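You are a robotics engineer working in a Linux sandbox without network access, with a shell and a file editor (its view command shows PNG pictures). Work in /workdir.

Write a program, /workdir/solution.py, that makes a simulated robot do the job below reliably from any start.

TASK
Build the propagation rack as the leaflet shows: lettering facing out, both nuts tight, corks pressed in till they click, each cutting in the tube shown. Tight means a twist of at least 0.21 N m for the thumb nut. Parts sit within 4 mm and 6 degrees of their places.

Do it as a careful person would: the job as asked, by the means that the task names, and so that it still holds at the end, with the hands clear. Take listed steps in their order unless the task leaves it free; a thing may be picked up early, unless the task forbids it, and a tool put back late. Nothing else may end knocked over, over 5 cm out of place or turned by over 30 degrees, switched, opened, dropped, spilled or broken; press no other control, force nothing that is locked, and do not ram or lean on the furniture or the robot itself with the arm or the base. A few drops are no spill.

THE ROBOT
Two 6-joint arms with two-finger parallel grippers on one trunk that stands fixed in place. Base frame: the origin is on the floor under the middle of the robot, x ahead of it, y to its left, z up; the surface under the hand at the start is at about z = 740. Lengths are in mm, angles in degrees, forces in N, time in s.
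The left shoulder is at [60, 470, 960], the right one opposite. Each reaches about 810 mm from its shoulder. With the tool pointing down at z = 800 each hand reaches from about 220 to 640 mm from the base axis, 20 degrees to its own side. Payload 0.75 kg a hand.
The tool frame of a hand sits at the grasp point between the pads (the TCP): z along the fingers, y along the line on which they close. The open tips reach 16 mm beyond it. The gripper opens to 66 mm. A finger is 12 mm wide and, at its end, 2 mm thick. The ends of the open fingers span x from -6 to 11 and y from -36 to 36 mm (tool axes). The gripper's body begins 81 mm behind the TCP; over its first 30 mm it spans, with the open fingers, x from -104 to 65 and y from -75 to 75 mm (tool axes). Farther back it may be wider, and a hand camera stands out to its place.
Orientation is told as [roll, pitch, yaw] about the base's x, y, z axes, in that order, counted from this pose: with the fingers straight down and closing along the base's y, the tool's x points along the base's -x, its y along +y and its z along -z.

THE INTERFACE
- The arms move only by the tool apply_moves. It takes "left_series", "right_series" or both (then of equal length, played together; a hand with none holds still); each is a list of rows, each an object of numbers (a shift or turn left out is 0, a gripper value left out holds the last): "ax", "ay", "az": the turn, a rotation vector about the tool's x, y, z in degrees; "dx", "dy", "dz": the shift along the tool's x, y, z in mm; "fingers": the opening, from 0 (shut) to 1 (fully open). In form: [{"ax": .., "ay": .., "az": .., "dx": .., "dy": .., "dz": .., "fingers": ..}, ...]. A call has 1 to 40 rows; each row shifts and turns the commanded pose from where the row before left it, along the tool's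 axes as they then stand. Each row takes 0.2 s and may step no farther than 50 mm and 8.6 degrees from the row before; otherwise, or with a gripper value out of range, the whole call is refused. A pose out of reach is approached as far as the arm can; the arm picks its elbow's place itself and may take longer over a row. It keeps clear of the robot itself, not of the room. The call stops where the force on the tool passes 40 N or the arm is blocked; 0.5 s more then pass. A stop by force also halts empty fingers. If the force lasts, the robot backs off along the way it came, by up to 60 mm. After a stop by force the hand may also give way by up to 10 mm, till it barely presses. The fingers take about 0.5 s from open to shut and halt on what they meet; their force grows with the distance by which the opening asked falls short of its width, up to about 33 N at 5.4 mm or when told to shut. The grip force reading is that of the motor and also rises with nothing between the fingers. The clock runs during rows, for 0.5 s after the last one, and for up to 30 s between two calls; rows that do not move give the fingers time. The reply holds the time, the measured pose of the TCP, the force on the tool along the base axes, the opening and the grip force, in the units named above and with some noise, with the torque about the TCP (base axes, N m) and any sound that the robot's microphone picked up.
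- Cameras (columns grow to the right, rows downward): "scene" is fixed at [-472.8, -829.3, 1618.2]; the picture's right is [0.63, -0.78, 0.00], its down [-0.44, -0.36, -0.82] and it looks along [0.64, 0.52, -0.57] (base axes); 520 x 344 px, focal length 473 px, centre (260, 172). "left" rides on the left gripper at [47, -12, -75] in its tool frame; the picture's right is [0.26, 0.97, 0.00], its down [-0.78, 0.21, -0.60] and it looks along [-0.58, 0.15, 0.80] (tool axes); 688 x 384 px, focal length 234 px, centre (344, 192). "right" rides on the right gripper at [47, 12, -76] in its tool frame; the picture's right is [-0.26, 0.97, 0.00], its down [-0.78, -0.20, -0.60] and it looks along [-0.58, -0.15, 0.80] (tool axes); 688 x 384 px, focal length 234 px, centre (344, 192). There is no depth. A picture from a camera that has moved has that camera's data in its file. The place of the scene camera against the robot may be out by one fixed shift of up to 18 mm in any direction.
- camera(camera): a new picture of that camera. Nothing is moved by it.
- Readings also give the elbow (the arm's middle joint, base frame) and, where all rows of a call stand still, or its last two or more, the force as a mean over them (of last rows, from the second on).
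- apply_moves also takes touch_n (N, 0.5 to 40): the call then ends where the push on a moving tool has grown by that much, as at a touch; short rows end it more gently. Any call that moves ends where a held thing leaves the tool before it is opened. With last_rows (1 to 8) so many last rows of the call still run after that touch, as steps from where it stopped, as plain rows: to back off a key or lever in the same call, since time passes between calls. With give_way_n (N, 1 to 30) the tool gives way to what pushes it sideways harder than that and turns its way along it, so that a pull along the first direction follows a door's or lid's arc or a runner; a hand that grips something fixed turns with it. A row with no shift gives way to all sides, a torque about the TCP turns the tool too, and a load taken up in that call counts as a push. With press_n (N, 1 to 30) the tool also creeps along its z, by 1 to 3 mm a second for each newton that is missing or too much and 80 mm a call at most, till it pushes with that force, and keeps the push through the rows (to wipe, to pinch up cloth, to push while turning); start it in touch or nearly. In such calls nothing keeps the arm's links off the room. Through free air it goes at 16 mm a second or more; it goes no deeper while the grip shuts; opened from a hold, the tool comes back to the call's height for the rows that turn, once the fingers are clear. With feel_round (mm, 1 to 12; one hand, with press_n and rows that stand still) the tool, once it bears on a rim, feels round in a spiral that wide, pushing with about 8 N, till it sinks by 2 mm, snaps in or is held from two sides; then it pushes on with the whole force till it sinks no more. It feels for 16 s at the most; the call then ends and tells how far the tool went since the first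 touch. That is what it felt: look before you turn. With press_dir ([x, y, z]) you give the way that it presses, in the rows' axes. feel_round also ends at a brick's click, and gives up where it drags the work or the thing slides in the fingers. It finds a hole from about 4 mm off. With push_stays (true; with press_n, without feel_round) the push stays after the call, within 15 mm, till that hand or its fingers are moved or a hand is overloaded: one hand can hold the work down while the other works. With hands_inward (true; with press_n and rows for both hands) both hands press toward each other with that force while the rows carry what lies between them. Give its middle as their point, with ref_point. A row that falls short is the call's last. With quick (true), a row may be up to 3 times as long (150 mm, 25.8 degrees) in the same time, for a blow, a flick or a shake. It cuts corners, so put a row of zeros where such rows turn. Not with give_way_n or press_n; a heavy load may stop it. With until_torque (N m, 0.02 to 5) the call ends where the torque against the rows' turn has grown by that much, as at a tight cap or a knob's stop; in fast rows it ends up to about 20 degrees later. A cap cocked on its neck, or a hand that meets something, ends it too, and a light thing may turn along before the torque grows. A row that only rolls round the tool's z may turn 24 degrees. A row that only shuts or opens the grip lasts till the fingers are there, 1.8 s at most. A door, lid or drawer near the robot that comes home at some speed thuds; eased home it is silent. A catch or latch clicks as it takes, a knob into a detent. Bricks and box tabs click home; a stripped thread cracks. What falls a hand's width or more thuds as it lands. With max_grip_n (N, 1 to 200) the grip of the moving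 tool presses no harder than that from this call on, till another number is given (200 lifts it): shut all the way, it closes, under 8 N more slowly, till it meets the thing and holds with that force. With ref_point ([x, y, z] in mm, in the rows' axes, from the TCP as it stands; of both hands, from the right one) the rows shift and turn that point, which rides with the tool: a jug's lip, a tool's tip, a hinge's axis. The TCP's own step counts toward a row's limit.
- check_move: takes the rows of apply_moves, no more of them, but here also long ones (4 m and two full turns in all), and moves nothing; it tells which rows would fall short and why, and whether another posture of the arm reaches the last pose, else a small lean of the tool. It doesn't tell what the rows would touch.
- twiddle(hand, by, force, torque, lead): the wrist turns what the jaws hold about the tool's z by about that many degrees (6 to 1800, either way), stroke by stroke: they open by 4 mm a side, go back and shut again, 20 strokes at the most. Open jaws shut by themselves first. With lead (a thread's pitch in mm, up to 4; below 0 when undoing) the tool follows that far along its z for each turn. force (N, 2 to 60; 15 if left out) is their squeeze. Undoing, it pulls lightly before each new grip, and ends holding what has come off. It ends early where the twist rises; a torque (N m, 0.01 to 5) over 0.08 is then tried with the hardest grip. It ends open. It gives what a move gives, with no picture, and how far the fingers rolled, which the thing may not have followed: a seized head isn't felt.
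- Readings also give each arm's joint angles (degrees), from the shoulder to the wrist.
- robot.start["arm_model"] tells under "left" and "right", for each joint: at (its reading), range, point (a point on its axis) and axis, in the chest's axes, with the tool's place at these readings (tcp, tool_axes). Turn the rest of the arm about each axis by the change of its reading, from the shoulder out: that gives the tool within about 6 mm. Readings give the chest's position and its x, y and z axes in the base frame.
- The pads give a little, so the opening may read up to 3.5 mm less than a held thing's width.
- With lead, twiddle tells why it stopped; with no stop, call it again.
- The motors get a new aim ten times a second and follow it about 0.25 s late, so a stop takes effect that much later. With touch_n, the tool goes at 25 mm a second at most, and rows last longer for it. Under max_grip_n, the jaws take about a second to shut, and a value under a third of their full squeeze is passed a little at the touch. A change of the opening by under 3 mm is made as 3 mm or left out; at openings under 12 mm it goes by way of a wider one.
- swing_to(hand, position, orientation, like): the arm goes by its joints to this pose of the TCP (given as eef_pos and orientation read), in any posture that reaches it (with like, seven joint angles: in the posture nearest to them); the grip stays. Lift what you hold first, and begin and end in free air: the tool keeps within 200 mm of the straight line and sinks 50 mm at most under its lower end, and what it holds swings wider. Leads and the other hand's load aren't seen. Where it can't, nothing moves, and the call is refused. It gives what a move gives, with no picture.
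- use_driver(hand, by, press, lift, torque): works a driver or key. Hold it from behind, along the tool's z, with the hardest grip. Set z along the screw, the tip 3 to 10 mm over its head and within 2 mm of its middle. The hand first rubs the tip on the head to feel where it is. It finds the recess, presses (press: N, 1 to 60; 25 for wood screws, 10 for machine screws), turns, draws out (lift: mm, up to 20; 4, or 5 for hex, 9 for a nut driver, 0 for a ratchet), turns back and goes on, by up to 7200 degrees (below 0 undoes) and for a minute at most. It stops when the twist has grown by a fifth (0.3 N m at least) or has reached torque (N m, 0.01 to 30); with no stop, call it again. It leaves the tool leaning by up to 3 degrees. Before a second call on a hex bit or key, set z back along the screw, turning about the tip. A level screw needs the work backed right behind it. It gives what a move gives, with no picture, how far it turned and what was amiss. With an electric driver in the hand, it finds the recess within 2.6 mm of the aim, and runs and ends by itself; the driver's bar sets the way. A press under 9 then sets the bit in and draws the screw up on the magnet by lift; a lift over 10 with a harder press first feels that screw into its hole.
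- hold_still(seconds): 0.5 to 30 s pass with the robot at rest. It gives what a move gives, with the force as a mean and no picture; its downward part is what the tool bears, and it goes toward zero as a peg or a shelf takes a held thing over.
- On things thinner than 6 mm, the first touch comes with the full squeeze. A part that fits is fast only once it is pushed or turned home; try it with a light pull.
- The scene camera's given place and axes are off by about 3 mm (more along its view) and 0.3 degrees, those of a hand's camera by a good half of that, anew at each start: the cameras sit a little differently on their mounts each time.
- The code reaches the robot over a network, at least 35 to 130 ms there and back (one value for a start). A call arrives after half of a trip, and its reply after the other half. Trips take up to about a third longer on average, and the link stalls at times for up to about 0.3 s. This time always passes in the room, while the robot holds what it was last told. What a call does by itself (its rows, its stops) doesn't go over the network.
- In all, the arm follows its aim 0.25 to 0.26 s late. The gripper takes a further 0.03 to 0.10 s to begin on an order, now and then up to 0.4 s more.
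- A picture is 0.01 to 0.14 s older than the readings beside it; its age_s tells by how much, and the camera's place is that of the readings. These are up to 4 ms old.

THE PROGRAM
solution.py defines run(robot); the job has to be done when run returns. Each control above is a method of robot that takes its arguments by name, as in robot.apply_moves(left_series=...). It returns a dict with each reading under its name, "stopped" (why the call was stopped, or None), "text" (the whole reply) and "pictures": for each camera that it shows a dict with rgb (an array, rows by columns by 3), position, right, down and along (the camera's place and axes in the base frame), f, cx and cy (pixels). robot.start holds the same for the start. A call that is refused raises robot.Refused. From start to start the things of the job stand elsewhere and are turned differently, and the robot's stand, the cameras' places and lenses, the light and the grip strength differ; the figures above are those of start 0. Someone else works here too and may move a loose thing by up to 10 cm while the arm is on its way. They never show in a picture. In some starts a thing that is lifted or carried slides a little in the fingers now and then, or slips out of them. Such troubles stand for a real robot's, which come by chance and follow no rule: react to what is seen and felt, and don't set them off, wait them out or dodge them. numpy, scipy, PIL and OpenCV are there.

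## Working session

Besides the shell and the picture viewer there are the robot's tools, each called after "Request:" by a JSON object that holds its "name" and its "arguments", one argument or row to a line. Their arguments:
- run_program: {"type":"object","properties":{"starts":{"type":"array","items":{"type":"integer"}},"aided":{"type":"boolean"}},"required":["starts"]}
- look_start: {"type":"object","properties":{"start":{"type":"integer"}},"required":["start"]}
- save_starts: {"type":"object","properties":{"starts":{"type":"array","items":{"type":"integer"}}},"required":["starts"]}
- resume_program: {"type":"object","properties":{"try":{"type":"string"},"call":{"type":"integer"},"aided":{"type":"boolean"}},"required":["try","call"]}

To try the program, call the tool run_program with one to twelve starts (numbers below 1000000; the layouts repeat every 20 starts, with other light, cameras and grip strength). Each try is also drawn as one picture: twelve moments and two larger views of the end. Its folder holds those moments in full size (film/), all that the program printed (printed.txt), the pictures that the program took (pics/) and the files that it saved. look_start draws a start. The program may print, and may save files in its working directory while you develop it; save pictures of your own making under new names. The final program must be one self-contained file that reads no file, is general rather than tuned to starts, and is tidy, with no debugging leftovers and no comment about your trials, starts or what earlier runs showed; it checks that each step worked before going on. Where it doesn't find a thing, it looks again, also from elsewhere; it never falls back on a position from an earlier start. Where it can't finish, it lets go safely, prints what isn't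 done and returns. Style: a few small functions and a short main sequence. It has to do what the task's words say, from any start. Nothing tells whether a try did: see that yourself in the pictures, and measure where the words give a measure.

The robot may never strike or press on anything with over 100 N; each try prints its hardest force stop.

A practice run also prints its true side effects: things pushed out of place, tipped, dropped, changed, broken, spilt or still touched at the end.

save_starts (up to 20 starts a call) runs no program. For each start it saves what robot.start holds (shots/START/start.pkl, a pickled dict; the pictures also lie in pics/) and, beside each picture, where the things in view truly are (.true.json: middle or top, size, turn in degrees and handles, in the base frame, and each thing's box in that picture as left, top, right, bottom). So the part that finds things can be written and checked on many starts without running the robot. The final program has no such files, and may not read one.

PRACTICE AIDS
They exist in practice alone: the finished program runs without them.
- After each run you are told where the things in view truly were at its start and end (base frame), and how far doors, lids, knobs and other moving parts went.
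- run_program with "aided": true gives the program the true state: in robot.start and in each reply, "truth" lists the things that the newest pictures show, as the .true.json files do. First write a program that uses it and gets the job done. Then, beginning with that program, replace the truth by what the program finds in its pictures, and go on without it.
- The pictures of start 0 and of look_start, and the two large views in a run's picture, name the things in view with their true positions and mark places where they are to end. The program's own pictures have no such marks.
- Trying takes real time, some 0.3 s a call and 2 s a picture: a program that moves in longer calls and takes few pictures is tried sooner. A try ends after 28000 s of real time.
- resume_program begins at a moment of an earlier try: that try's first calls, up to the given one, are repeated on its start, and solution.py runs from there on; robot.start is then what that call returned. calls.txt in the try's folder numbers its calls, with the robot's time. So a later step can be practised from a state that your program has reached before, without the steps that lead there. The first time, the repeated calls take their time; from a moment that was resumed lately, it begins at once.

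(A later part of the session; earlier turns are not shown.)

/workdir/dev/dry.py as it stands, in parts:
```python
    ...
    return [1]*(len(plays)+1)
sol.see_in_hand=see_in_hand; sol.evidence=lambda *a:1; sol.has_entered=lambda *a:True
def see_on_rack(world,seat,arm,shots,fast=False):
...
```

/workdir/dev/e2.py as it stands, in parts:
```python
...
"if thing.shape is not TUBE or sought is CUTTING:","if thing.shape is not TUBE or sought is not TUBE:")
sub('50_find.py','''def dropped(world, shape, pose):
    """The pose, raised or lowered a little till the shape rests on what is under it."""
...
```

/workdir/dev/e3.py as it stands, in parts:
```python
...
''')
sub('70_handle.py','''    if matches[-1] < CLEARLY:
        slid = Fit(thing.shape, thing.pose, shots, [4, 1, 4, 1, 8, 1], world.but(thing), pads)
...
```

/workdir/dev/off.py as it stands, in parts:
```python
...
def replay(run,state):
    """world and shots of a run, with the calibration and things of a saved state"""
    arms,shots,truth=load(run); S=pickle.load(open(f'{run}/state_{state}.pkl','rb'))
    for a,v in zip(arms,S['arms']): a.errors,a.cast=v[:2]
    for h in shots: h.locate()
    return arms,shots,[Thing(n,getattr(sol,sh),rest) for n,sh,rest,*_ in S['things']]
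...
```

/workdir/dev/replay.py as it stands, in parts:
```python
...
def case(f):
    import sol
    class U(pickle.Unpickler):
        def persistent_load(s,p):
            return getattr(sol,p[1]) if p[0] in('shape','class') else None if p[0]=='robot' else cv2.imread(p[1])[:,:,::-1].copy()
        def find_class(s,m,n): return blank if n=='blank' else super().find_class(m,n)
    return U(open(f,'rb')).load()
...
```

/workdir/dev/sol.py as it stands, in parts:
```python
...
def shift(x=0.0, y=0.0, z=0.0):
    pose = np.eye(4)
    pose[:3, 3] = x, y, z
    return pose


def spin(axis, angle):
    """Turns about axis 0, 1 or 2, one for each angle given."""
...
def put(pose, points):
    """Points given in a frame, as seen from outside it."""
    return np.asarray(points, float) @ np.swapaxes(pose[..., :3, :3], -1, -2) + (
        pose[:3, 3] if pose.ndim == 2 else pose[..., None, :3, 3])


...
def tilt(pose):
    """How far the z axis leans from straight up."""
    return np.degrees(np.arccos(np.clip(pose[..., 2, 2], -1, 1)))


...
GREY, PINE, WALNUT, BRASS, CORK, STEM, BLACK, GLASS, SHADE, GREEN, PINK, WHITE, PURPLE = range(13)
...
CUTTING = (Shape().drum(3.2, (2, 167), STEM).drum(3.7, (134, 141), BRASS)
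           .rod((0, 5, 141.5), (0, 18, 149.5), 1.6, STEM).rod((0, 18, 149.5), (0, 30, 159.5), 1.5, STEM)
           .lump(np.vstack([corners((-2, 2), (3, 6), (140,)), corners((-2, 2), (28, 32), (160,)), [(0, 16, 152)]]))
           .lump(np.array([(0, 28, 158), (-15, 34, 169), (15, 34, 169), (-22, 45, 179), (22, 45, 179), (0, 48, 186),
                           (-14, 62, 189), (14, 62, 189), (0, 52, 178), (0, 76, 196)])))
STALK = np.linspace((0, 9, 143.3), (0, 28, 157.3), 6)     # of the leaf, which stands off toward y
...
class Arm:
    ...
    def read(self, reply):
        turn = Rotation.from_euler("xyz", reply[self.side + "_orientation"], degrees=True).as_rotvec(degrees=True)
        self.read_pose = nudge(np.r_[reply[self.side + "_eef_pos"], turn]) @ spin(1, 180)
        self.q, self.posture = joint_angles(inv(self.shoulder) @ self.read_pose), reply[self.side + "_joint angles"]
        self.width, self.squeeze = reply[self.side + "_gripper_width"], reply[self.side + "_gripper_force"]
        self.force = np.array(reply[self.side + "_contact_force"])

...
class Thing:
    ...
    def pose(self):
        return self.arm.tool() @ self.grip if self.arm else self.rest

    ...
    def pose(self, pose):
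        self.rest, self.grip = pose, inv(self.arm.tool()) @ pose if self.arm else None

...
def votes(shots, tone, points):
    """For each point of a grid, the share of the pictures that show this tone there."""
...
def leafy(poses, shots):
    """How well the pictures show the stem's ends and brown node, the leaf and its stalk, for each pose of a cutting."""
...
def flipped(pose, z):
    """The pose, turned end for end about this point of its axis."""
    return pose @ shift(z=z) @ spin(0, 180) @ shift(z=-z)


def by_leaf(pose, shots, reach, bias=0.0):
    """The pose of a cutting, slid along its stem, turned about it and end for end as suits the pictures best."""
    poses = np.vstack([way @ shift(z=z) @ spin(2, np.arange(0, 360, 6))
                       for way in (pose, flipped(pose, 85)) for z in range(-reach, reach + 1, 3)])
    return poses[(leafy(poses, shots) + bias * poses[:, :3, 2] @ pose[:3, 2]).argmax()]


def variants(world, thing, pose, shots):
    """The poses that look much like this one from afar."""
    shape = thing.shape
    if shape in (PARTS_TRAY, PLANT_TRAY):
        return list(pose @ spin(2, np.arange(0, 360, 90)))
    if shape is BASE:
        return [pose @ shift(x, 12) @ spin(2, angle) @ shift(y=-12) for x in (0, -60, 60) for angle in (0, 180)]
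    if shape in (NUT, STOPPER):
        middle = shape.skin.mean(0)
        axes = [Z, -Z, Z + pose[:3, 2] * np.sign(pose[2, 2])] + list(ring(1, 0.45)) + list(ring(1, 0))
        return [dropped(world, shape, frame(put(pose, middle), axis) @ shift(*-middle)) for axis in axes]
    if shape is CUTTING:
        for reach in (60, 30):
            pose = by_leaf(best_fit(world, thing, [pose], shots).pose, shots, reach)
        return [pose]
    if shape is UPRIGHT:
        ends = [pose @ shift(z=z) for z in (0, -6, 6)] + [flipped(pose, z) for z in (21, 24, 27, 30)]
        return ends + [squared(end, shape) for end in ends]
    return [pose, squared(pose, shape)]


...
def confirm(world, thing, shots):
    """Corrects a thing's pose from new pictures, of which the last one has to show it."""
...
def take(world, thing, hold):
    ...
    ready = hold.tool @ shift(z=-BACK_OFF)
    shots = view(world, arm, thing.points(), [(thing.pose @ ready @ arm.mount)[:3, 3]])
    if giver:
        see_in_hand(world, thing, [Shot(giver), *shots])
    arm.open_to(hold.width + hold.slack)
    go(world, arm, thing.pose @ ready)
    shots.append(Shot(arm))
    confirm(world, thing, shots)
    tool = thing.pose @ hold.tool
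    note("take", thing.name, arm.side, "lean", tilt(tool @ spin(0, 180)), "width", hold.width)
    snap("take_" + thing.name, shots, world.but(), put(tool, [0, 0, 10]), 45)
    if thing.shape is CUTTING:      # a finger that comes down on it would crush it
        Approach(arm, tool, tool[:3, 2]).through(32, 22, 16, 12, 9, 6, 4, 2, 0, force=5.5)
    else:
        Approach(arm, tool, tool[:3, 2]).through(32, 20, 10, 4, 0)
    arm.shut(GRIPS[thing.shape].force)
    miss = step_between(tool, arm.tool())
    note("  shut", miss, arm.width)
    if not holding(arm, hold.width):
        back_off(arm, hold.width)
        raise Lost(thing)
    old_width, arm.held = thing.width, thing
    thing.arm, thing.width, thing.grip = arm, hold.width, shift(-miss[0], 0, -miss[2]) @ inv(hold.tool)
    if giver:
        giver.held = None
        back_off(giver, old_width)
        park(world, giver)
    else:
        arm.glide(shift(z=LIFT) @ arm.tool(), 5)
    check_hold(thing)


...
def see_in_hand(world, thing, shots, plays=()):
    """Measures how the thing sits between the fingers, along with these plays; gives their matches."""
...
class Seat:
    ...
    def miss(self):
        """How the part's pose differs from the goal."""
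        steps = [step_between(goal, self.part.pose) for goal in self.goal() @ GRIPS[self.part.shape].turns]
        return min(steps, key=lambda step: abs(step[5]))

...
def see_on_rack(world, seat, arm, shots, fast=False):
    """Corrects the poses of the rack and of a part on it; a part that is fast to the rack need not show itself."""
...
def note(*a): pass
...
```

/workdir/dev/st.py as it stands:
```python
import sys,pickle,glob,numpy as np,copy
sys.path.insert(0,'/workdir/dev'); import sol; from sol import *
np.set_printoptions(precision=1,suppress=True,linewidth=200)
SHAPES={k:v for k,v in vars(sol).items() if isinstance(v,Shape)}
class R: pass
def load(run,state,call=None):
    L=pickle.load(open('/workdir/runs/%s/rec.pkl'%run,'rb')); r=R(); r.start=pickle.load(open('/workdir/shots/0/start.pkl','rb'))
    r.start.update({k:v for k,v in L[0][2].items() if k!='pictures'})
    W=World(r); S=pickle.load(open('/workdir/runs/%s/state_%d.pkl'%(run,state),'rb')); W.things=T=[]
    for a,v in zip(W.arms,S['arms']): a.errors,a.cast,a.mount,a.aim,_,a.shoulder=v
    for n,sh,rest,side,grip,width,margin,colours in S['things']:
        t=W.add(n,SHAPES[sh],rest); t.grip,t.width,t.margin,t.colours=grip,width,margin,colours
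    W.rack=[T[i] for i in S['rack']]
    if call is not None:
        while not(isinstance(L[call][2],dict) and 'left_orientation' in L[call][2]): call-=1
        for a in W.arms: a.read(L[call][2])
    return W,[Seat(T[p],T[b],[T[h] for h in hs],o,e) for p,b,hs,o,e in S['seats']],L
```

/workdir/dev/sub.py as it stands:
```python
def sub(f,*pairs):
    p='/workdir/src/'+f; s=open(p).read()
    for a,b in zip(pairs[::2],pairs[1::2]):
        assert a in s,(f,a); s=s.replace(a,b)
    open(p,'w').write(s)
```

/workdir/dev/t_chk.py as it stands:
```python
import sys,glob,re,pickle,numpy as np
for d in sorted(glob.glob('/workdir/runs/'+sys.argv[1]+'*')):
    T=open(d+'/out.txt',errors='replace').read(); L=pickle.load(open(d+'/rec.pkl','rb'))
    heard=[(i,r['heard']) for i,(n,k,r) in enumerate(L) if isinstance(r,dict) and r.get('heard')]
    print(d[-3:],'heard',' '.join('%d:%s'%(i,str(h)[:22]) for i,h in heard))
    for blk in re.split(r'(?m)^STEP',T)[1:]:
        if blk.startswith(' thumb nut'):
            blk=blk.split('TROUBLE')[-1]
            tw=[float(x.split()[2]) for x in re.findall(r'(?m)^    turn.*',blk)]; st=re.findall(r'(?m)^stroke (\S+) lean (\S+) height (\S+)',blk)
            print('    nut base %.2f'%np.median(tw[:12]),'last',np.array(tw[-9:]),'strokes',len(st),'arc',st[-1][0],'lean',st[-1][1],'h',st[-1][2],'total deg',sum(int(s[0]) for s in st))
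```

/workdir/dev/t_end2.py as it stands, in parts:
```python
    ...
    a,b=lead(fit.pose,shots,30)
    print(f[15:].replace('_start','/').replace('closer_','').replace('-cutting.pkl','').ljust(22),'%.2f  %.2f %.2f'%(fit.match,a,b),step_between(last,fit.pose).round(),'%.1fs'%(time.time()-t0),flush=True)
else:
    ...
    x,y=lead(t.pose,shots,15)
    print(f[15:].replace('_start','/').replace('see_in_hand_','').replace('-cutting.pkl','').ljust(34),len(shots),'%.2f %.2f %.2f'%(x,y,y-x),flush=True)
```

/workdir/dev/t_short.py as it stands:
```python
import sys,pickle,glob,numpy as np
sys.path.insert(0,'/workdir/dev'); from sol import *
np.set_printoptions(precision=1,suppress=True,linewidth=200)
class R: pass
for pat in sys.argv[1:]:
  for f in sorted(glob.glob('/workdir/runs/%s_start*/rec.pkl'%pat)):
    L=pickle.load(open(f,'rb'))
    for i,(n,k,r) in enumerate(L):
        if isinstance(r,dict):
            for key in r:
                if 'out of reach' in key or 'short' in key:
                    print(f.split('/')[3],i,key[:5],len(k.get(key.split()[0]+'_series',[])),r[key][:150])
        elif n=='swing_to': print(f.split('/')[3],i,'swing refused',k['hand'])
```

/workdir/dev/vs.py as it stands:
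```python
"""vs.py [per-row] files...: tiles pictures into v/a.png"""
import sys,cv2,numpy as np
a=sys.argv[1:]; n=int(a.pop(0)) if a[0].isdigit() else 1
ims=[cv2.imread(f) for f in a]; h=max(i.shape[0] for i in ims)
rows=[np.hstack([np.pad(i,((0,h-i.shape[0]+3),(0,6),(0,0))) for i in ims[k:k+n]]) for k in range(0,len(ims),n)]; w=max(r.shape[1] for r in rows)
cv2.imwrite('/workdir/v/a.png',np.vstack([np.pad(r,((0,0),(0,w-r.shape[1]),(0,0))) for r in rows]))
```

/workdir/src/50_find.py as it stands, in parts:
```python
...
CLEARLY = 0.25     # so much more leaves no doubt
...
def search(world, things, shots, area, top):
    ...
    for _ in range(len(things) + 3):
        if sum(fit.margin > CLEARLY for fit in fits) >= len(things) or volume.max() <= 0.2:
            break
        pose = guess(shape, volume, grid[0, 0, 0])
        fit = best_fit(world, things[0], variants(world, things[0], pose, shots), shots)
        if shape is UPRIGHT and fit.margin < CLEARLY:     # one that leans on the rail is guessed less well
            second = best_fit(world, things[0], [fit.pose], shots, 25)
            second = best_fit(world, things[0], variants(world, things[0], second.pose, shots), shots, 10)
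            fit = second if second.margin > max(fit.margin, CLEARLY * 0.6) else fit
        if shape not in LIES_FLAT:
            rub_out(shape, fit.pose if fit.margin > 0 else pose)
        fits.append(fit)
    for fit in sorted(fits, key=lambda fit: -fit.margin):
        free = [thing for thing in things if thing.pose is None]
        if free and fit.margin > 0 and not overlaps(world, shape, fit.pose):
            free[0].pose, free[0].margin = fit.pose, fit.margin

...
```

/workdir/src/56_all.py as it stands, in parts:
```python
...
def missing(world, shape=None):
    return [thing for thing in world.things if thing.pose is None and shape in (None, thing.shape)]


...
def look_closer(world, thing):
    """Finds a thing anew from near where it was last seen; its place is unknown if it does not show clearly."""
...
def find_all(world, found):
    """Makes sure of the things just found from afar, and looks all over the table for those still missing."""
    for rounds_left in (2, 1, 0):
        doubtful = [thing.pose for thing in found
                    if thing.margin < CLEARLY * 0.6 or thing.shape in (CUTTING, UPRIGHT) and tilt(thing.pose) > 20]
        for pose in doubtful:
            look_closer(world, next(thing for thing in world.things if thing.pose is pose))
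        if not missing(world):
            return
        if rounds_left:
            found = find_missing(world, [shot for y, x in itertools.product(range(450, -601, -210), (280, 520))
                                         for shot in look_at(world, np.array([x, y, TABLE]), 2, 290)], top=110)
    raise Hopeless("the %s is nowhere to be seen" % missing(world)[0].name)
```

```bash
cd /workdir/dev; export OMP_NUM_THREADS=1 OPENBLAS_NUM_THREADS=1; cat > /tmp/e1.py <<'E'
from sub import sub
sub('50_find.py','max(fit.margin, CLEARLY * 0.6)','max(fit.margin, CLEARLY * 0.8)')
sub('56_all.py','''        if not missing(world):
            return
''','''        for thing in missing(world):
            if thing.pose is None and thing.last is not None and rounds_left < 2:
                thing.pose = thing.last
                look_closer(world, thing)
        if not missing(world):
            return
''')
E
PYTHONPATH=.:$PYTHONPATH python3 /tmp/e1.py; python3 build.py -; cd ..; python3 dev/t_short.py 051 2>&1 | cut -c1-200 | tail -30; python3 dev/t_chk.py 051 2>&1 | cut -c1-250 | tail -40
```

```text
2323 lines
800 heard 1043:snap 1108:snap 1178:snap 1245:snap
    nut base 0.14 last [0.12 0.16 0.16 0.15 0.17 0.16 0.21 0.37 0.46] strokes 7 arc 328 lean 0.0 h 2.57 total deg 2296
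    nut base 0.11 last [0.15 0.13 0.19 0.35 0.35 0.29 0.17 0.42 0.57] strokes 7 arc 328 lean 0.0 h 1.81 total deg 2296
801 heard 
802 heard 1314:snap 1388:snap 1479:snap 1556:snap
    nut base 0.12 last [0.17 0.03 0.09 0.09 0.2  0.17 0.18 0.42 0.37] strokes 20 arc 120 lean 20.0 h -0.44 total deg 2356
    nut base 0.14 last [0.16 0.11 0.15 0.11 0.25 0.36 0.37 0.43 0.55] strokes 7 arc 328 lean 0.0 h -0.73 total deg 2296
803 heard 1215:snap 1286:snap 1356:snap 1426:snap
    nut base 0.14 last [0.12 0.13 0.19 0.14 0.16 0.31 0.32 0.42 0.41] strokes 7 arc 328 lean 0.0 h 1.12 total deg 2296
    nut base 0.14 last [0.2  0.17 0.2  0.28 0.26 0.33 0.37 0.37 0.47] strokes 14 arc 128 lean 0.0 h 0.35 total deg 2316
804 heard 1221:snap 1295:snap 1364:snap 1430:snap
    nut base 0.15 last [0.08 0.17 0.15 0.17 0.27 0.36 0.4  0.43 0.47] strokes 7 arc 328 lean 0.0 h -0.46 total deg 2296
    nut base 0.14 last [0.15 0.2  0.01 0.25 0.25 0.31 0.18 0.46 0.5 ] strokes 14 arc 168 lean 12.0 h 0.77 total deg 2292
805 heard 1021:snap 1085:snap 1152:snap 1219:snap
    nut base 0.12 last [0.14 0.11 0.12 0.21 0.26 0.3  0.35 0.41 0.51] strokes 7 arc 328 lean 0.0 h 1.05 total deg 2296
    nut base 0.15 last [0.12 0.09 0.15 0.16 0.2  0.26 0.31 0.39 0.46] strokes 7 arc 328 lean 0.0 h 1.05 total deg 2296
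806 heard 1054:snap 1123:snap 1195:snap 1259:snap
    nut base 0.13 last [0.14 0.16 0.13 0.15 0.35 0.29 0.18 0.49 0.55] strokes 7 arc 328 lean 0.0 h 1.39 total deg 2296
    nut base 0.12 last [0.12 0.1  0.14 0.11 0.12 0.12 0.3  0.36 0.47] strokes 7 arc 328 lean 0.0 h 0.9 total deg 2296
807 heard 1073:snap 1139:snap 1225:snap 1295:snap
    nut base 0.14 last [0.13 0.08 0.18 0.12 0.12 0.16 0.16 0.38 0.44] strokes 7 arc 328 lean 0.0 h 0.85 total deg 2296
    nut base 0.15 last [0.25 0.2  0.18 0.15 0.33 0.31 0.22 0.51 0.61] strokes 7 arc 328 lean 0.0 h 1.18 total deg 2296
808 heard 1068:snap 1132:snap 1201:snap 1286:snap 2017:thud, thud
    nut base 0.12 last [0.1  0.14 0.17 0.15 0.14 0.18 0.21 0.48 0.52] strokes 7 arc 328 lean 0.0 h 0.68 total deg 2296
    nut base 0.12 last [ 0.08  0.12 -0.03  0.21  0.31  0.31  0.33  0.4   0.58] strokes 7 arc 328 lean 0.0 h -0.16 total deg 2296
809 heard 1133:snap 1198:snap 1269:snap 1336:snap
    nut base 0.13 last [0.17 0.17 0.19 0.14 0.17 0.27 0.34 0.4  0.46] strokes 7 arc 328 lean 0.0 h 0.61 total deg 2296
    nut base 0.14 last [0.06 0.12 0.1  0.09 0.18 0.19 0.16 0.39 0.44] strokes 7 arc 328 lean 0.0 h -0.56 total deg 2296
810 heard 1059:snap 1125:snap 1196:snap 1263:snap
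    nut base 0.08 last [0.13 0.18 0.19 0.16 0.19 0.11 0.26 0.33 0.43] strokes 7 arc 328 lean 0.0 h 0.34 total deg 2296
    nut base 0.13 last [0.15 0.15 0.08 0.1  0.17 0.12 0.28 0.42 0.45] strokes 7 arc 328 lean 0.0 h 0.43 total deg 2296
811 heard 1242:snap 1313:snap 1388:snap 1456:snap
    nut base 0.17 last [0.19 0.14 0.18 0.23 0.23 0.08 0.17 0.45 0.46] strokes 18 arc 128 lean 12.0 h -0.66 total deg 2280
    nut base 0.17 last [0.16 0.09 0.14 0.14 0.27 0.38 0.4  0.33 0.57] strokes 7 arc 328 lean 0.0 h 0.0 total deg 2296
```

View /workdir/runs/051_start811/film.png

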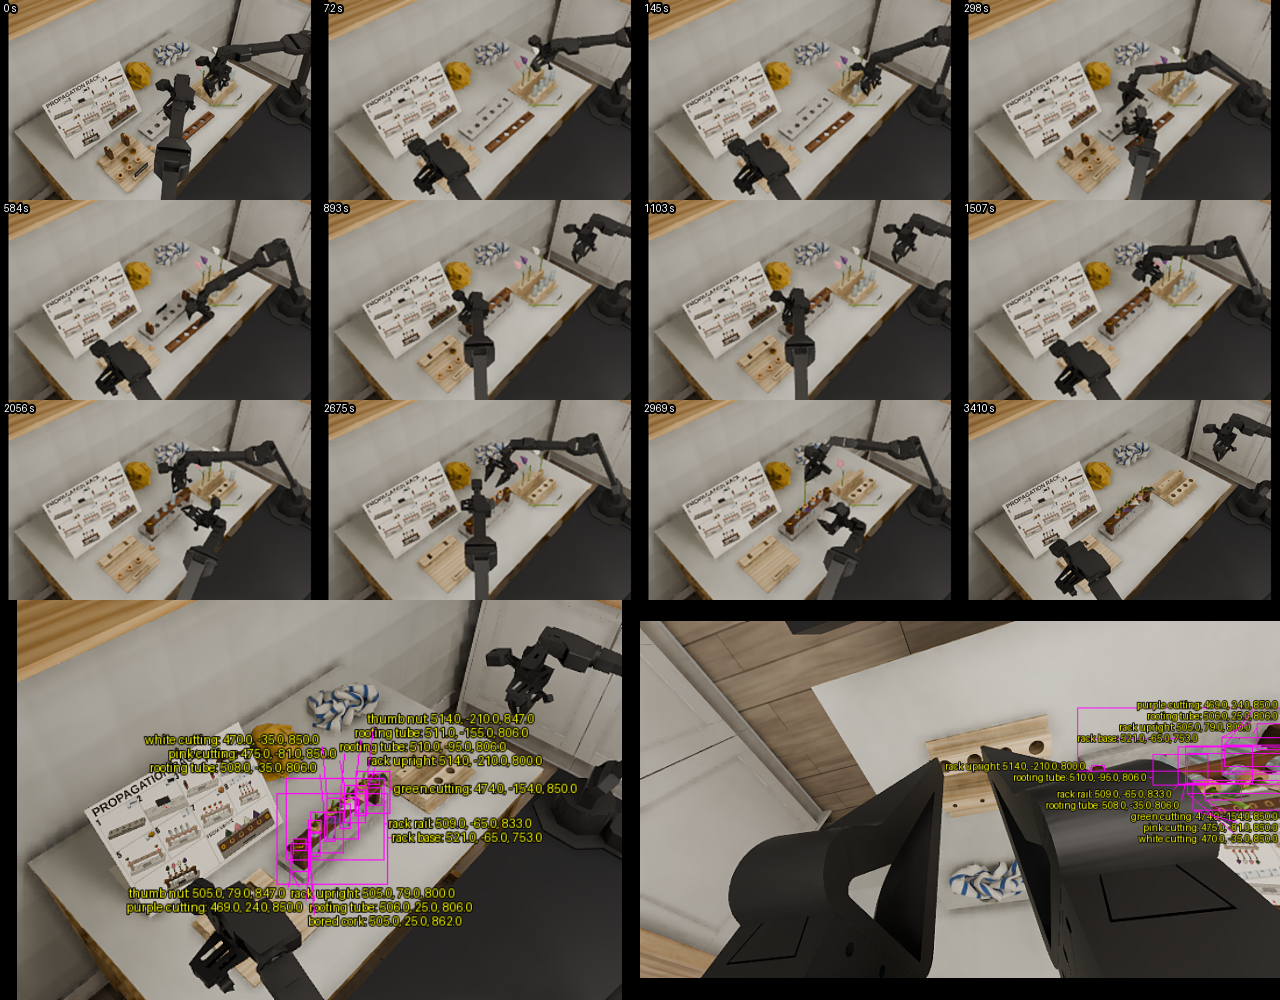

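```bash
cd /workdir; awk '/^STEP pink/,/^STEP white/' runs/051_start811/out.txt | grep -v "slid?\|^ \[\|^leaves\|settled\|together\|  shot \|  base " | cut -c1-140 | head -70; S=runs/051_start811/snap; python3 dev/vs.py 2 $S/*up_pink* $S/*in_pink* $S/*seated_pink* $S/*seated_green*
```

```text
STEP pink cutting state 17 call 1592 t 3009
  plan pink cutting 3.07 inf
     pink cutting [ 0.99  3.03 -1.45 -0.27  1.14 -0.2 ] [0.27]
take pink cutting right lean 29.82 width 6.4
    stop 32 [-0.48  0.98  0.77] -0.35
    stop 22 [0.74 0.23 1.41] -0.1
    stop 16 [0.52 0.05 0.19] -0.03
    stop 12 [-0.13  0.21 -0.05] -0.07
    stop 9 [ 0.15 -0.04  0.36] -0.05
    stop 6 [-0.22  0.02 -0.86] -0.01
    stop 4 [0.36 0.38 0.19] -0.01
    stop 2 [-0.34 -0.33 -0.68] 0.02
    stop 0 [0.14 0.02 0.15] 0.03
  shut [0.16 0.18 0.72 0.32 0.09 0.2 ] 5.6
     rail [-0.15  0.94 -0.16 -0.16 -0.03  0.04]
     cork [ 0.27  0.22 -0.2  -0.05  0.01 -0.  ]
     pink cutting [ 0.77  0.34 -1.36  0.47 -0.47  0.29]
    stop 137.0 [-1.24  0.87 -0.9 ] -0.04
    stop 131.0 [-0.32  0.92 -0.01] -0.04
    stop 126.0 [ 0.16  0.38 -0.25] -0.04
    stop 123.0 [-0.25  0.09 -0.65] -0.05
    stop 120.5 [-0.12  0.07 -0.26] -0.03
    stop 116.24 [0.08 0.01 0.09] 0.06
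    stop 112.33 [ 0.43 -0.03 -0.01] 0.1
    stop 108.32 [ 0.43 -0.1  -0.28] 0.15
    stop 104.04 [ 0.15 -0.52 -0.84] 0.19
  worked 103.2 0
     rail [-0.09  0.23 -0.02  0.    0.    0.01]
     cork [ 0.09 -0.11 -0.09  0.   -0.02 -0.  ]
     pink cutting [-0.01  0.45  0.01 -0.02  0.1  -0.01]
  entered [ -0.41  -0.41 103.7   -0.1    0.1   -0.28] 0.48
    stop 91.4 [-0.15  0.93  1.46] 0.06
    stop 79.4 [ 0.89 -0.46  1.56] 0.11
    stop 67.4 [ 1.31 -0.14  1.17] 0.28
    stop 55.4 [ 0.48 -0.5   1.53] 0.09
    stop 43.4 [-0.07 -1.71 -1.32] -0.07
    stop 26.0 [-1.87  1.04 -1.49] -0.62
    stop 20.0 [-1.26  0.38 -0.02] -0.13
    stop 15.0 [-1.34  0.31 -0.25] -0.04
    stop 12.0 [-0.71  0.56  0.14] 0.07
    stop 9.5 [-0.69  0.51  0.62] 0.09
    stop 6.12 [ 0.68 -1.45 -1.58] 0.17
    stop 0.54 [ 2.34 -1.32 -0.62] 0.3
    stop -4.08 [2.17 3.21 3.9 ] -0.0
    stop -4.58 [2.46 4.03 4.35] 0.11
  worked -0.24 2
     rail [-0.42 -0.49  0.03  0.11 -0.03  0.05]
     cork [-1.07 -0.28 -0.19  0.09 -0.22  0.  ]
     pink cutting [ 0.38  0.97 -0.11 -7.76  1.09  0.22]
  on rack pink cutting [ -2.1  -15.49   1.12  -7.95   1.04   0.08]
STEP green cutting state 18 call 1657 t 3138
  rake 1.8 inf
  two relays
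  plan green cutting inf 7.83
     green cutting [ 0.56 -0.01 -0.85  0.   -0.49 -0.22] [0.46]
take green cutting right lean 5.3 width 6.4
    stop 32 [2.59 0.15 1.15] 0.32
    stop 22 [-0.04  0.83  0.39] -0.31
    stop 16 [0.13 0.06 0.04] -0.08
    stop 12 [ 0.13 -0.4  -0.18] -0.06
    stop 9 [-0.07 -0.33 -0.41] -0.04
    stop 6 [0.42 0.53 0.22] -0.14
    stop 4 [0.32 0.71 0.61] -0.03
    stop 2 [0.33 0.36 0.3 ] -0.03
    stop 0 [ 0.6  -0.76 -0.53] -0.11
  shut [-1.12  0.43  1.16 -0.06 -0.61  0.  ] 5.4
     green cutting [-0.87  0.58  0.21  0.01  0.19 -0.11]
     green cutting [ 0.    0.08  2.05  0.17 -0.19  1.84] [0.47]
take green cutting left lean 40.38 width 6.4
    stop 32 [-0.27  0.85 -0.58] -0.28
```

View /workdir/v/a.png

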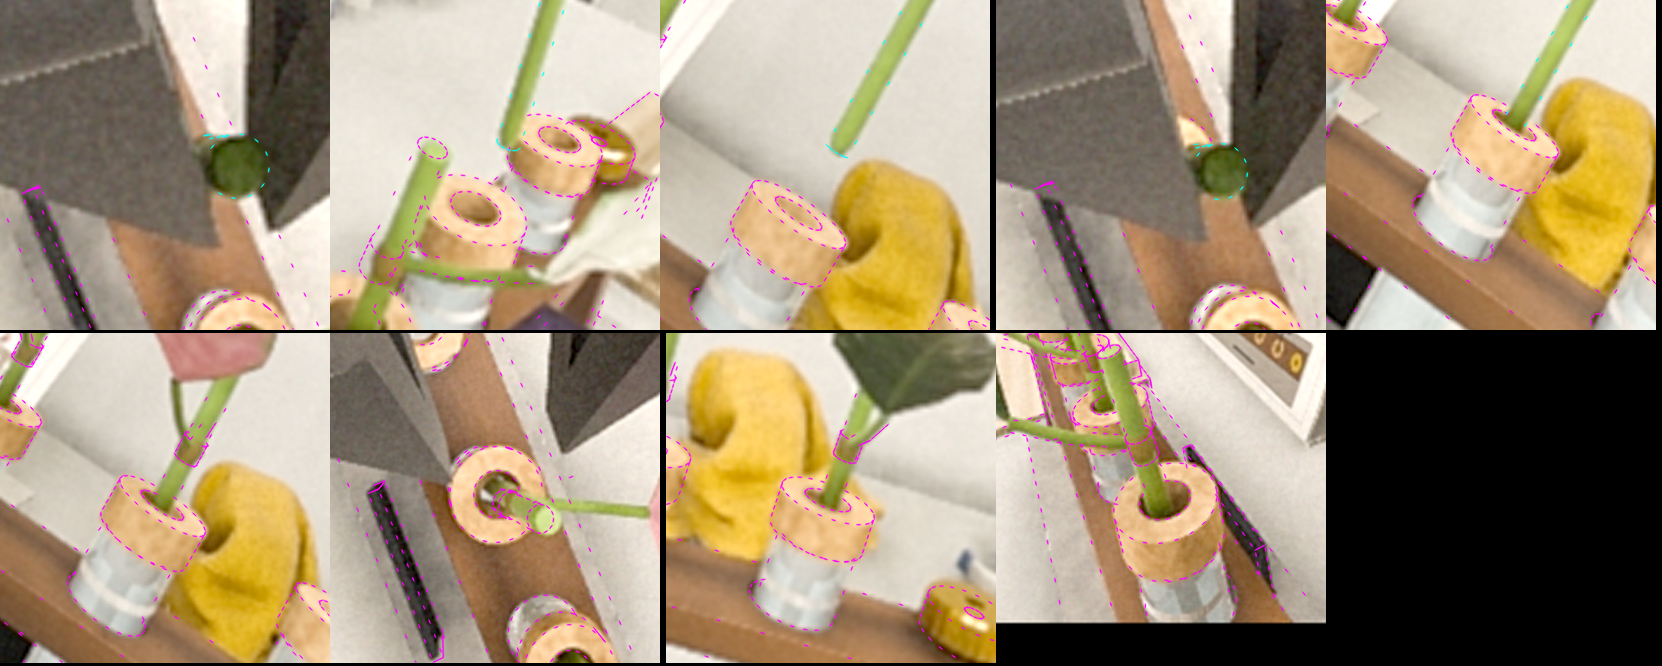

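```bash
cd /workdir/dev; export OMP_NUM_THREADS=1 OPENBLAS_NUM_THREADS=1; cat /tmp/rp808.txt; (timeout 570 python3 replay.py 051_start811 > /tmp/rp811.txt 2>&1 &); cat > t_yaw.py <<'E'
"""t_yaw.py FILES: the turn of a cutting about its stem by leaf and stalk, in the hand and on the rack."""
from st import *
import replay,os,time
sol.note=sol.snap=lambda *a:None
A=np.arange(-60,61,2)
for f in sys.argv[1:]:
    a,k,seat=replay.case(f); W=a[0]
    try:
        if 'on_rack' in f: t,shots=a[1].part,a[3]; see_on_rack(*a,**k)
        elif 'confirm' in f: t,shots=a[1:3]; confirm(*a)
        else: t,shots=a[1:3]; see_in_hand(*a,**k)
    except Trouble as e: pass
    poses=t.pose@spin(2,A); s=leafy(poses,shots); st=votes(shots,STEM,put(poses,STALK)).mean(1)
    def top(s): w=np.maximum(s-s.max()+.15,0); return '%4.0f (%.2f)'%(w@A/w.sum(),s.max()-np.median(s))
    print(f.split('cases/')[1].replace('_start','/').replace('see_in_hand_','').replace('see_on_rack_install','rack').replace('-cutting.pkl','').ljust(34),top(s),top(st),flush=True)
E
timeout 500 python3 t_yaw.py $(ls ../cases/045_start60[0-3]/*{confirm,line_up,on_rack}*cutting.pkl ../cases/051_start808/2[12]*{confirm,line_up,on_rack}*cutting.pkl | sort)
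```

```text
051_start808 2348 2348 495 cpu 492.5 calls 2348

045/600/1289_confirm_take_green      -1 (1.14)   -0 (0.73)
045/600/1307_line_up_green           10 (0.28)    1 (0.07)
045/600/1341_rack_green              -1 (1.22)   -1 (0.75)
045/600/1350_confirm_take_pink       -1 (1.23)   -0 (0.73)
045/600/1367_line_up_pink             3 (1.02)    3 (0.41)
045/600/1402_rack_pink                0 (0.58)   -1 (0.71)
045/600/1411_confirm_take_white      -1 (0.75)   -1 (0.75)
045/600/1428_line_up_white          -14 (0.43)  -12 (0.42)
045/600/1464_rack_white              -4 (0.57)    0 (0.65)
045/600/1473_confirm_take_purple     -3 (1.12)   -1 (0.60)
045/600/1490_line_up_purple          -7 (1.06)   -6 (0.42)
045/600/1526_rack_purple             -2 (1.27)   -1 (0.77)
045/601/1369_confirm_take_green      -0 (1.45)    0 (0.74)
045/601/1388_confirm_take_green      -0 (1.03)   21 (0.60)
045/601/1408_line_up_green           16 (0.89)   15 (0.51)
045/601/1443_rack_green              -1 (1.28)   -0 (0.66)
045/601/1451_confirm_take_pink       -0 (1.17)   -0 (0.74)
045/601/1469_line_up_pink            22 (0.41)   60 (0.18)
045/601/1504_rack_pink                2 (1.25)    0 (0.80)
045/601/1513_confirm_take_white       0 (0.66)    0 (0.66)
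045/601/1530_line_up_white           -3 (0.43)   -3 (0.43)
045/601/1564_rack_white              -1 (0.64)   -1 (0.80)
045/601/1573_confirm_take_purple      0 (0.89)    0 (0.46)
045/601/1591_line_up_purple           4 (0.99)    4 (0.42)
045/601/1626_rack_purple             -0 (1.42)   -0 (0.69)
045/602/1514_confirm_take_green       0 (1.34)    0 (0.77)
045/602/1534_line_up_green            5 (1.07)    1 (0.64)
045/602/1574_rack_green              -0 (1.12)   20 (0.65)
045/602/1584_confirm_take_pink        0 (1.32)    0 (0.72)
045/602/1603_line_up_pink             8 (0.81)    9 (0.50)
045/602/1638_rack_pink                0 (1.25)    1 (0.66)
045/602/1647_confirm_take_white      -0 (0.81)   -0 (0.81)
045/602/1664_line_up_white          -12 (0.38)  -12 (0.38)
045/602/1700_rack_white              43 (0.81)    1 (0.74)
045/602/1709_confirm_take_purple     -1 (1.55)   -5 (0.84)
045/602/1727_line_up_purple          -7 (0.80)   -5 (0.46)
045/602/1761_rack_purple             -1 (1.26)   -1 (0.67)
045/603/1361_confirm_take_green       1 (1.23)   -0 (0.73)
045/603/1379_line_up_green           10 (0.59)   51 (0.23)
045/603/1386_line_up_green          -31 (0.60)  -32 (0.79)
045/603/1424_rack_green              -0 (1.24)   -0 (0.71)
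045/603/1433_confirm_take_pink       -1 (1.24)   -1 (0.71)
045/603/1450_line_up_pink             4 (0.11)    0 (0.00)
045/603/1485_rack_pink                0 (1.23)    0 (0.73)
045/603/1494_confirm_take_white      -0 (0.79)   -0 (0.79)
045/603/1511_line_up_white           -6 (0.41)   -1 (0.41)
045/603/1546_rack_white              -0 (0.62)   -0 (0.66)
045/603/1555_confirm_take_purple     -5 (0.89)   -4 (0.62)
045/603/1572_line_up_purple          -8 (0.68)   -2 (0.37)
045/603/1607_rack_purple             -0 (1.24)   -0 (0.62)
051/808/2127_confirm_take_white       5 (0.25)    0 (0.21)
051/808/2170_confirm_take_white      -0 (0.00)    0 (0.00)
051/808/2195_confirm_take_white     -46 (0.73)  -46 (0.70)
051/808/2220_line_up_white          -41 (0.56)  -41 (0.59)
051/808/2255_rack_white             -15 (0.44)  -15 (0.52)
051/808/2264_confirm_take_purple      3 (0.64)    2 (0.45)
051/808/2286_confirm_take_purple      4 (0.92)    4 (0.58)
```

```bash
cd /workdir/dev; export OMP_NUM_THREADS=1 OPENBLAS_NUM_THREADS=1; sleep 150; cat /tmp/rp811.txt; python3 t_yaw.py $(ls ../cases/051_start811/*{confirm,line_up,on_rack}*cutting.pkl | sort); sed -n '/^def view/,$p' ../src/45_world.py
```

```text
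051_start811 1781 1781 177 cpu 174.9 calls 1781

051/811/1466_confirm_take_purple     -0 (0.86)    1 (0.47)
051/811/1489_line_up_purple         -21 (0.61)    2 (0.45)
051/811/1525_rack_purple             -2 (0.95)   -2 (0.61)
051/811/1535_confirm_take_white      -0 (0.85)   -0 (0.85)
051/811/1557_line_up_white           41 (0.38)   40 (0.28)
051/811/1592_rack_white               3 (0.78)    1 (0.91)
051/811/1601_confirm_take_pink      -24 (1.06)  -24 (0.63)
051/811/1623_line_up_pink           -28 (1.15)  -28 (0.58)
051/811/1657_rack_pink              -25 (1.29)  -25 (0.75)
051/811/1666_confirm_take_green       0 (1.15)   -8 (0.30)
051/811/1690_confirm_take_green     -27 (0.43)  -27 (0.42)
051/811/1715_confirm_take_green      -4 (1.13)   -3 (0.70)
051/811/1740_line_up_green          -18 (0.86)  -18 (0.56)
051/811/1777_rack_green              -6 (1.56)   -4 (0.90)
def view(world, arm, points, eyes=(), avoid=None, distance=185, flattest=100):
    """Takes a picture of these points, if it can, from another direction than from these eyes."""
    if arm.width < OPENING - 2:
        arm.open_to(OPENING)
    middle, count = points.mean(0), 4000
    tools = (shift(*middle) @ spin(2, RANDOM.uniform(0, 360, count)) @ spin(1, 180 - RANDOM.uniform(0, flattest, count))
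             @ spin(2, RANDOM.uniform(0, 360, count)))
    far = RANDOM.choice([.9, 1, 1.1, 1.2, 1.35, 1.5, 1.8, 2.3], count) * distance
    tools[:, :3, 3] -= np.einsum("nij,nj->ni", tools[:, :3, :3], arm.mount[:3, 3] + np.outer(far, [-.33, 0, .94]))
    q, places = arm.solve(tools), (tools @ arm.mount)[:, :3, 3]
    cost = strain(q) + norm(np.nan_to_num(q - arm.q), axis=1) / 300 + far / distance
    for eye in eyes:
        cost += 2.5 * np.maximum(unit(places - middle) @ unit(eye - middle) - 0.3, 0) ** 2
    blockers = placed(hand_solids(arm.other.width), arm.other.tool()) + [
        solid for thing in world.but() if not thing.arm and thing.shape is not TUBE
        and distances(thing.shape.solids, put(inv(thing.pose), points)).min() > 1
        for solid in placed(thing.shape.solids, thing.pose)]
    best = np.argsort(cost)[:min(250, np.isfinite(cost).sum())]
    if len(best):
        room = room_for(arm, q[best], world.but() + [Thing("far side", FAR_SIDE, shift())])
        best = best[(room > [24, 15]).all(1) & (avoid is None or ball_gaps(arm.body(q[best]), avoid) > BERTH + 6)]
    for i in sorted(best[:40], key=lambda i: cost[i] + 4 * hidden(blockers, places[i], points).mean())[:4]:
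        way = route(arm, q[i], world.but())
        if way:
            arm.travel(*way, pace=0.9)
            return [Shot(arm)]
    return []
```

```bash
cd /workdir/dev; export OMP_NUM_THREADS=1 OPENBLAS_NUM_THREADS=1; cat > t_yaw2.py <<'E'
"""t_yaw2.py FILES: best turn of a cutting about its stem at the grip, and its gain."""
from st import *
import replay,os,time
sol.note=sol.snap=lambda *a:None
A=np.arange(-60,61,3)
for f in sys.argv[1:]:
    a,k,seat=replay.case(f); W=a[0]; t,shots=a[1:3]
    try: confirm(*a)
    except Trouble as e: continue
    s=leafy(t.pose@spin(2,A),shots)
    print(f.split('cases/')[1].replace('_start','/').replace('-cutting.pkl','').ljust(34),'held' if t.arm else 'rest',A[s.argmax()],'%.2f'%(s.max()-s[20]),flush=True)
E
timeout 500 python3 t_yaw2.py ../cases/036*/*confirm*cutting.pkl > /tmp/a.txt & timeout 500 python3 t_yaw2.py ../cases/0[45]*/*confirm*cutting.pkl > /tmp/b.txt; wait; cat /tmp/a.txt /tmp/b.txt | wc -l; cat /tmp/a.txt /tmp/b.txt | sort -k4 -n -r | head -32
```

```text
135
051/808/1707_confirm_take_white    held -30 1.32
051/811/1601_confirm_take_pink     rest -24 0.90
036/211/1589_confirm_take_pink     held 24 0.83
051/808/2195_confirm_take_white    held -48 0.74
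051/808/1435_confirm_take_white    rest -30 0.53
051/808/1459_confirm_take_white    held 60 0.52
051/808/1849_confirm_take_white    held 27 0.49
045/606/1542_confirm_take_pink     rest -3 0.39
036/208/1738_confirm_take_green    held 27 0.31
036/208/1525_confirm_take_green    rest 6 0.31
036/217/1470_confirm_take_green    held -3 0.30
036/211/1608_confirm_take_pink     held -9 0.25
036/211/1431_confirm_take_purple   held 12 0.22
045/600/1473_confirm_take_purple   rest -3 0.18
051/808/2286_confirm_take_purple   held 3 0.16
045/603/1555_confirm_take_purple   rest -6 0.16
036/204/1595_confirm_take_purple   held -9 0.15
051/811/1666_confirm_take_green    rest 6 0.13
051/808/1976_confirm_take_white    held 36 0.13
045/614/1509_confirm_take_green    held 3 0.12
041/416/1871_confirm_take_purple   rest -3 0.12
045/619/1564_confirm_take_pink     rest -3 0.10
036/208/1968_confirm_take_purple   held 3 0.10
051/811/1715_confirm_take_green    held -3 0.08
051/808/2127_confirm_take_white    rest -3 0.07
045/611/1729_confirm_take_green    rest 3 0.07
036/217/1453_confirm_take_green    rest -3 0.07
036/201/1464_confirm_take_green    held 3 0.07
045/614/1490_confirm_take_green    rest -3 0.06
045/613/1809_confirm_take_white    held -33 0.06
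036/208/1543_confirm_take_green    held 3 0.06
051/808/2001_confirm_take_white    held -54 0.05
```

```bash
cd /workdir/dev; export OMP_NUM_THREADS=1 OPENBLAS_NUM_THREADS=1; cat > /tmp/e1.py <<'E'
from sub import sub
sub('50_find.py','''def variants(world''','''def roll_of(cutting, shots):
    """By how much a cutting has rolled about its round stem, where its leaf leaves no doubt of it."""
    angles = np.arange(-60, 61, 3)
    return angles[(leafy(cutting.pose @ spin(2, angles), shots) + 0.5 * (angles == 0)).argmax()]


def variants(world''')
sub('70_handle.py','''    tool = thing.pose @ hold.tool
    note("take", thing.name, arm.side, "lean", tilt(tool @ spin(0, 180)), "width", hold.width)
''','''    tool, roll = thing.pose @ hold.tool, roll_of(thing, shots) if thing.shape is CUTTING else 0
    note("take", thing.name, arm.side, "lean", tilt(tool @ spin(0, 180)), "width", hold.width, "roll", roll)
''','''    old_width, arm.held = thing.width, thing
    thing.arm, thing.width, thing.grip = arm, hold.width, shift(-miss[0], 0, -miss[2]) @ inv(hold.tool)
''','''    old_width, arm.held, thing.arm, thing.width = thing.width, thing, arm, hold.width
    thing.grip = shift(-miss[0], 0, -miss[2]) @ inv(hold.tool) @ spin(2, roll)
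''')
s=open('dry.py').read()
s=s.replace("sol.see_in_hand=see_in_hand;","""def by_leaf(pose,shots,reach,bias=0):
    if G.random()<PS*2: OUT.append('(upside down)'); return flipped(pose,85)
    return pose
def roll_of(t,shots):
    if G.random()<PM*2: OUT.append('(rolled)'); return G.uniform(-45,45)
    return 0
sol.by_leaf,sol.roll_of=by_leaf,roll_of
sol.see_in_hand=see_in_hand;""")
open('dry.py','w').write(s)
E
PYTHONPATH=.:$PYTHONPATH python3 /tmp/e1.py; python3 build.py -; grep -n "^def spin" -A8 sol.py; (timeout 560 python3 dry.py 2100 2108 0.15 0.08 > /tmp/d1.txt 2>&1 &  timeout 560 python3 dry.py 2110 2118 0.15 0.08 > /tmp/d2.txt 2>&1; wait); cut -c1-700 /tmp/d1.txt /tmp/d2.txt
```

```text
2329 lines
40:def spin(axis, angle):
41-    """Turns about axis 0, 1 or 2, one for each angle given."""
42-    angle = np.radians(angle)
43-    pose = np.tile(np.eye(4), np.shape(angle) + (1, 1))
44-    i, j = (axis + 1) % 3, (axis + 2) % 3
45-    pose[..., i, i] = pose[..., j, j] = np.cos(angle)
46-    pose[..., j, i], pose[..., i, j] = np.sin(angle), -np.sin(angle)
47-    return pose
48-
2100 044_start500 40s ok | (slip name plate [ 307. -104.  743.]); (slid name plate); (slid upright) x2; (slid cork); (rolled)
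2101 036_start201 39s ok | (slid upright) x2; !upright: the upright sits askew in the fingers [install<build<work_through] ; (moved rail); (moved cork); (slid green cutting); (upside down); !green cutting: the green cutting is upside down [install<build<work_through] ; (slip green cutting [381. -12. 772.]); (slid green cutting); (upside down); !pink cutting: the pink cutting is upside down [install<build<work_through] ; (slid pink cutting); (rolled); (upside down); !pink cutting: the pink cutting is upside down [install<build<work_through] ; (slid pink cutting); (upside down); !pink cutting: the pink cutting is upside down [install<build<work_through] ; (slid purple cutting)
2102 036_start202 27s ok | (slid upright); edge -73@travel<go<fetch<work_through; (slid tube); (moved cork); (slip cork [424.  -3. 759.]); (slip cork [467. 133. 750.]); (slid cork); (rolled)
2103 040_start303 38s ok | (slid upright); (slip upright [ 371. -218.  771.]); (slid upright); (slip upright [374. 166. 762.]); (moved rail); load -1@travel<go<line_up<work_through; (moved thumb nut); (slid thumb nut); !thumb nut: the thumb nut sits askew in the fingers [install<build<work_through] ; (slid tube); (slid cork); (rolled); (slid purple cutting)
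2104 044_start504 41s ok | (moved name plate); (moved upright); (slid upright); (slip thumb nut [ 469. -159.  754.]); (slid tube); !tube: the tube sits askew in the fingers [install<build<work_through] ; !tube: the right arm finds no clear way [go<fetch<install<build] ; (moved cork); (slid cork); (upside down); !pink cutting: the pink cutting is upside down [install<build<work_through] ; (rolled); (moved white cutting); (rolled); !white cutting: this grip does not bring the white cutting to its place [install<build<work_through] ; (rolled); (slid purple cutting)
2105 040_start305 60s ok | (slip rail [316. -41. 746.]); (moved thumb nut); (slid thumb nut); (slid tube); (moved cork) x2; (slid cork); (moved green cutting); (rolled); (upside down); !pink cutting: the pink cutting is upside down [install<build<work_through] ; (upside down); !white cutting: the white cutting is upside down [install<build<work_through] ; (slip purple cutting [ 375. -207.  772.])
2106 040_start306 48s ok | (slid name plate); (slid upright); (slid thumb nut); (slip cork [362.  -1. 750.]); (slid green cutting); (slid pink cutting); (rolled); (slid white cutting); (rolled); (slid white cutting); !white cutting: no grip brings the white cutting to its place [install<build<work_through] ; (rolled)
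2107 040_start307 38s ok | (slip upright [ 396. -269.  771.]); (moved thumb nut); (slid cork); (slip white cutting [ 396. -117.  772.]); load -2@travel<go<line_up<work_through
2110 040_start310 84s ok | (slid name plate); (slid thumb nut); (slid tube) x2; (rolled); (moved white cutting); (slip white cutting [291.  38. 747.]); (upside down); !green cutting: the green cutting is upside down [install<build<work_through] ; (slid green cutting); !green cutting: the green cutting sits askew in the fingers [install<build<work_through] ; (rolled); edge -64@travel<go<fetch<work_through; (slid green cutting); (rolled); !green cutting: no grip brings the green cutting to its place [install<build<work_through] 
2111 044_start531 43s ok | (slid thumb nut); !thumb nut: the thumb nut sits askew in the fingers [install<build<work_through] ; (slid thumb nut); (moved purple cutting); !purple cutting: the right arm finds no clear way [go<fetch<install<build] ; (rolled); !purple cutting: no grip brings the purple cutting to its place [install<build<work_through] ; edge -45@travel<go<fetch<work_through; (rolled); (slid green cutting)
2112 040_start312 45s ok | (moved name plate); (slid upright); (slid tube); (moved white cutting); (upside down); !purple cutting: the purple cutting is upside down [install<build<work_through] ; (rolled)
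2113 041_start413 21s FAIL no grip brings the rail to its place (rail) | (moved upright); (slid upright) x2; (moved rail); !rail: no grip brings the rail to its place [fetch<install<build<work_through]  x18
2114 040_start314 28s ok | (slip thumb nut [406.  81. 754.]); (slip cork [430. -92. 752.]); (slid pink cutting); (upside down); !pink cutting: the pink cutting is upside down [install<build<work_through] ; (slid white cutting); hand-platform -3@rake<fetch<work_through
2115 041_start415 42s ok | (slip upright [326. -23. 762.]); (slid upright); (slid rail); (moved thumb nut); (slid tube); !tube: the tube sits askew in the fingers [install<build<work_through] ; (slid tube) x2; (moved cork); (rolled); !green cutting: this grip does not bring the green cutting to its place [install<build<work_through] ; (rolled); (slip green cutting [417.  22. 772.]); (slid green cutting); (upside down); !green cutting: the green cutting is upside down [install<build<work_through] ; (rolled); (slid pink cutting); (rolled); !white cutting: this grip does not bring the white cutting to its place [install<build<work_through] ; (rolled); (slip white cutting [417. -19. 751.]); (ups
2116 036_start216 66s ok | (slid name plate); !name plate: the name plate sits askew in the fingers [install<build<work_through] ; (slid upright); (moved upright); (moved rail); (slid thumb nut); (slip cork [ 366. -193.  759.]); (moved cork) x2; (slid cork); !cork: the cork sits askew in the fingers [install<build<work_through] ; (moved green cutting); (moved white cutting); (rolled); (upside down); !purple cutting: the purple cutting is upside down [install<build<work_through] ; (rolled); (slid purple cutting); !purple cutting: the purple cutting sits askew in the fingers [install<build<work_through] 
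2117 036_start217 10s FAIL the left arm cannot reach there (upright) | (slid name plate); (moved upright); (slid upright); limit@take<fetch<work_through; !upright: the left arm was stopped: limit [ease_to<step<through<take]  x2; !upright: the left arm cannot reach there [go<go<take<fetch]  x16
```

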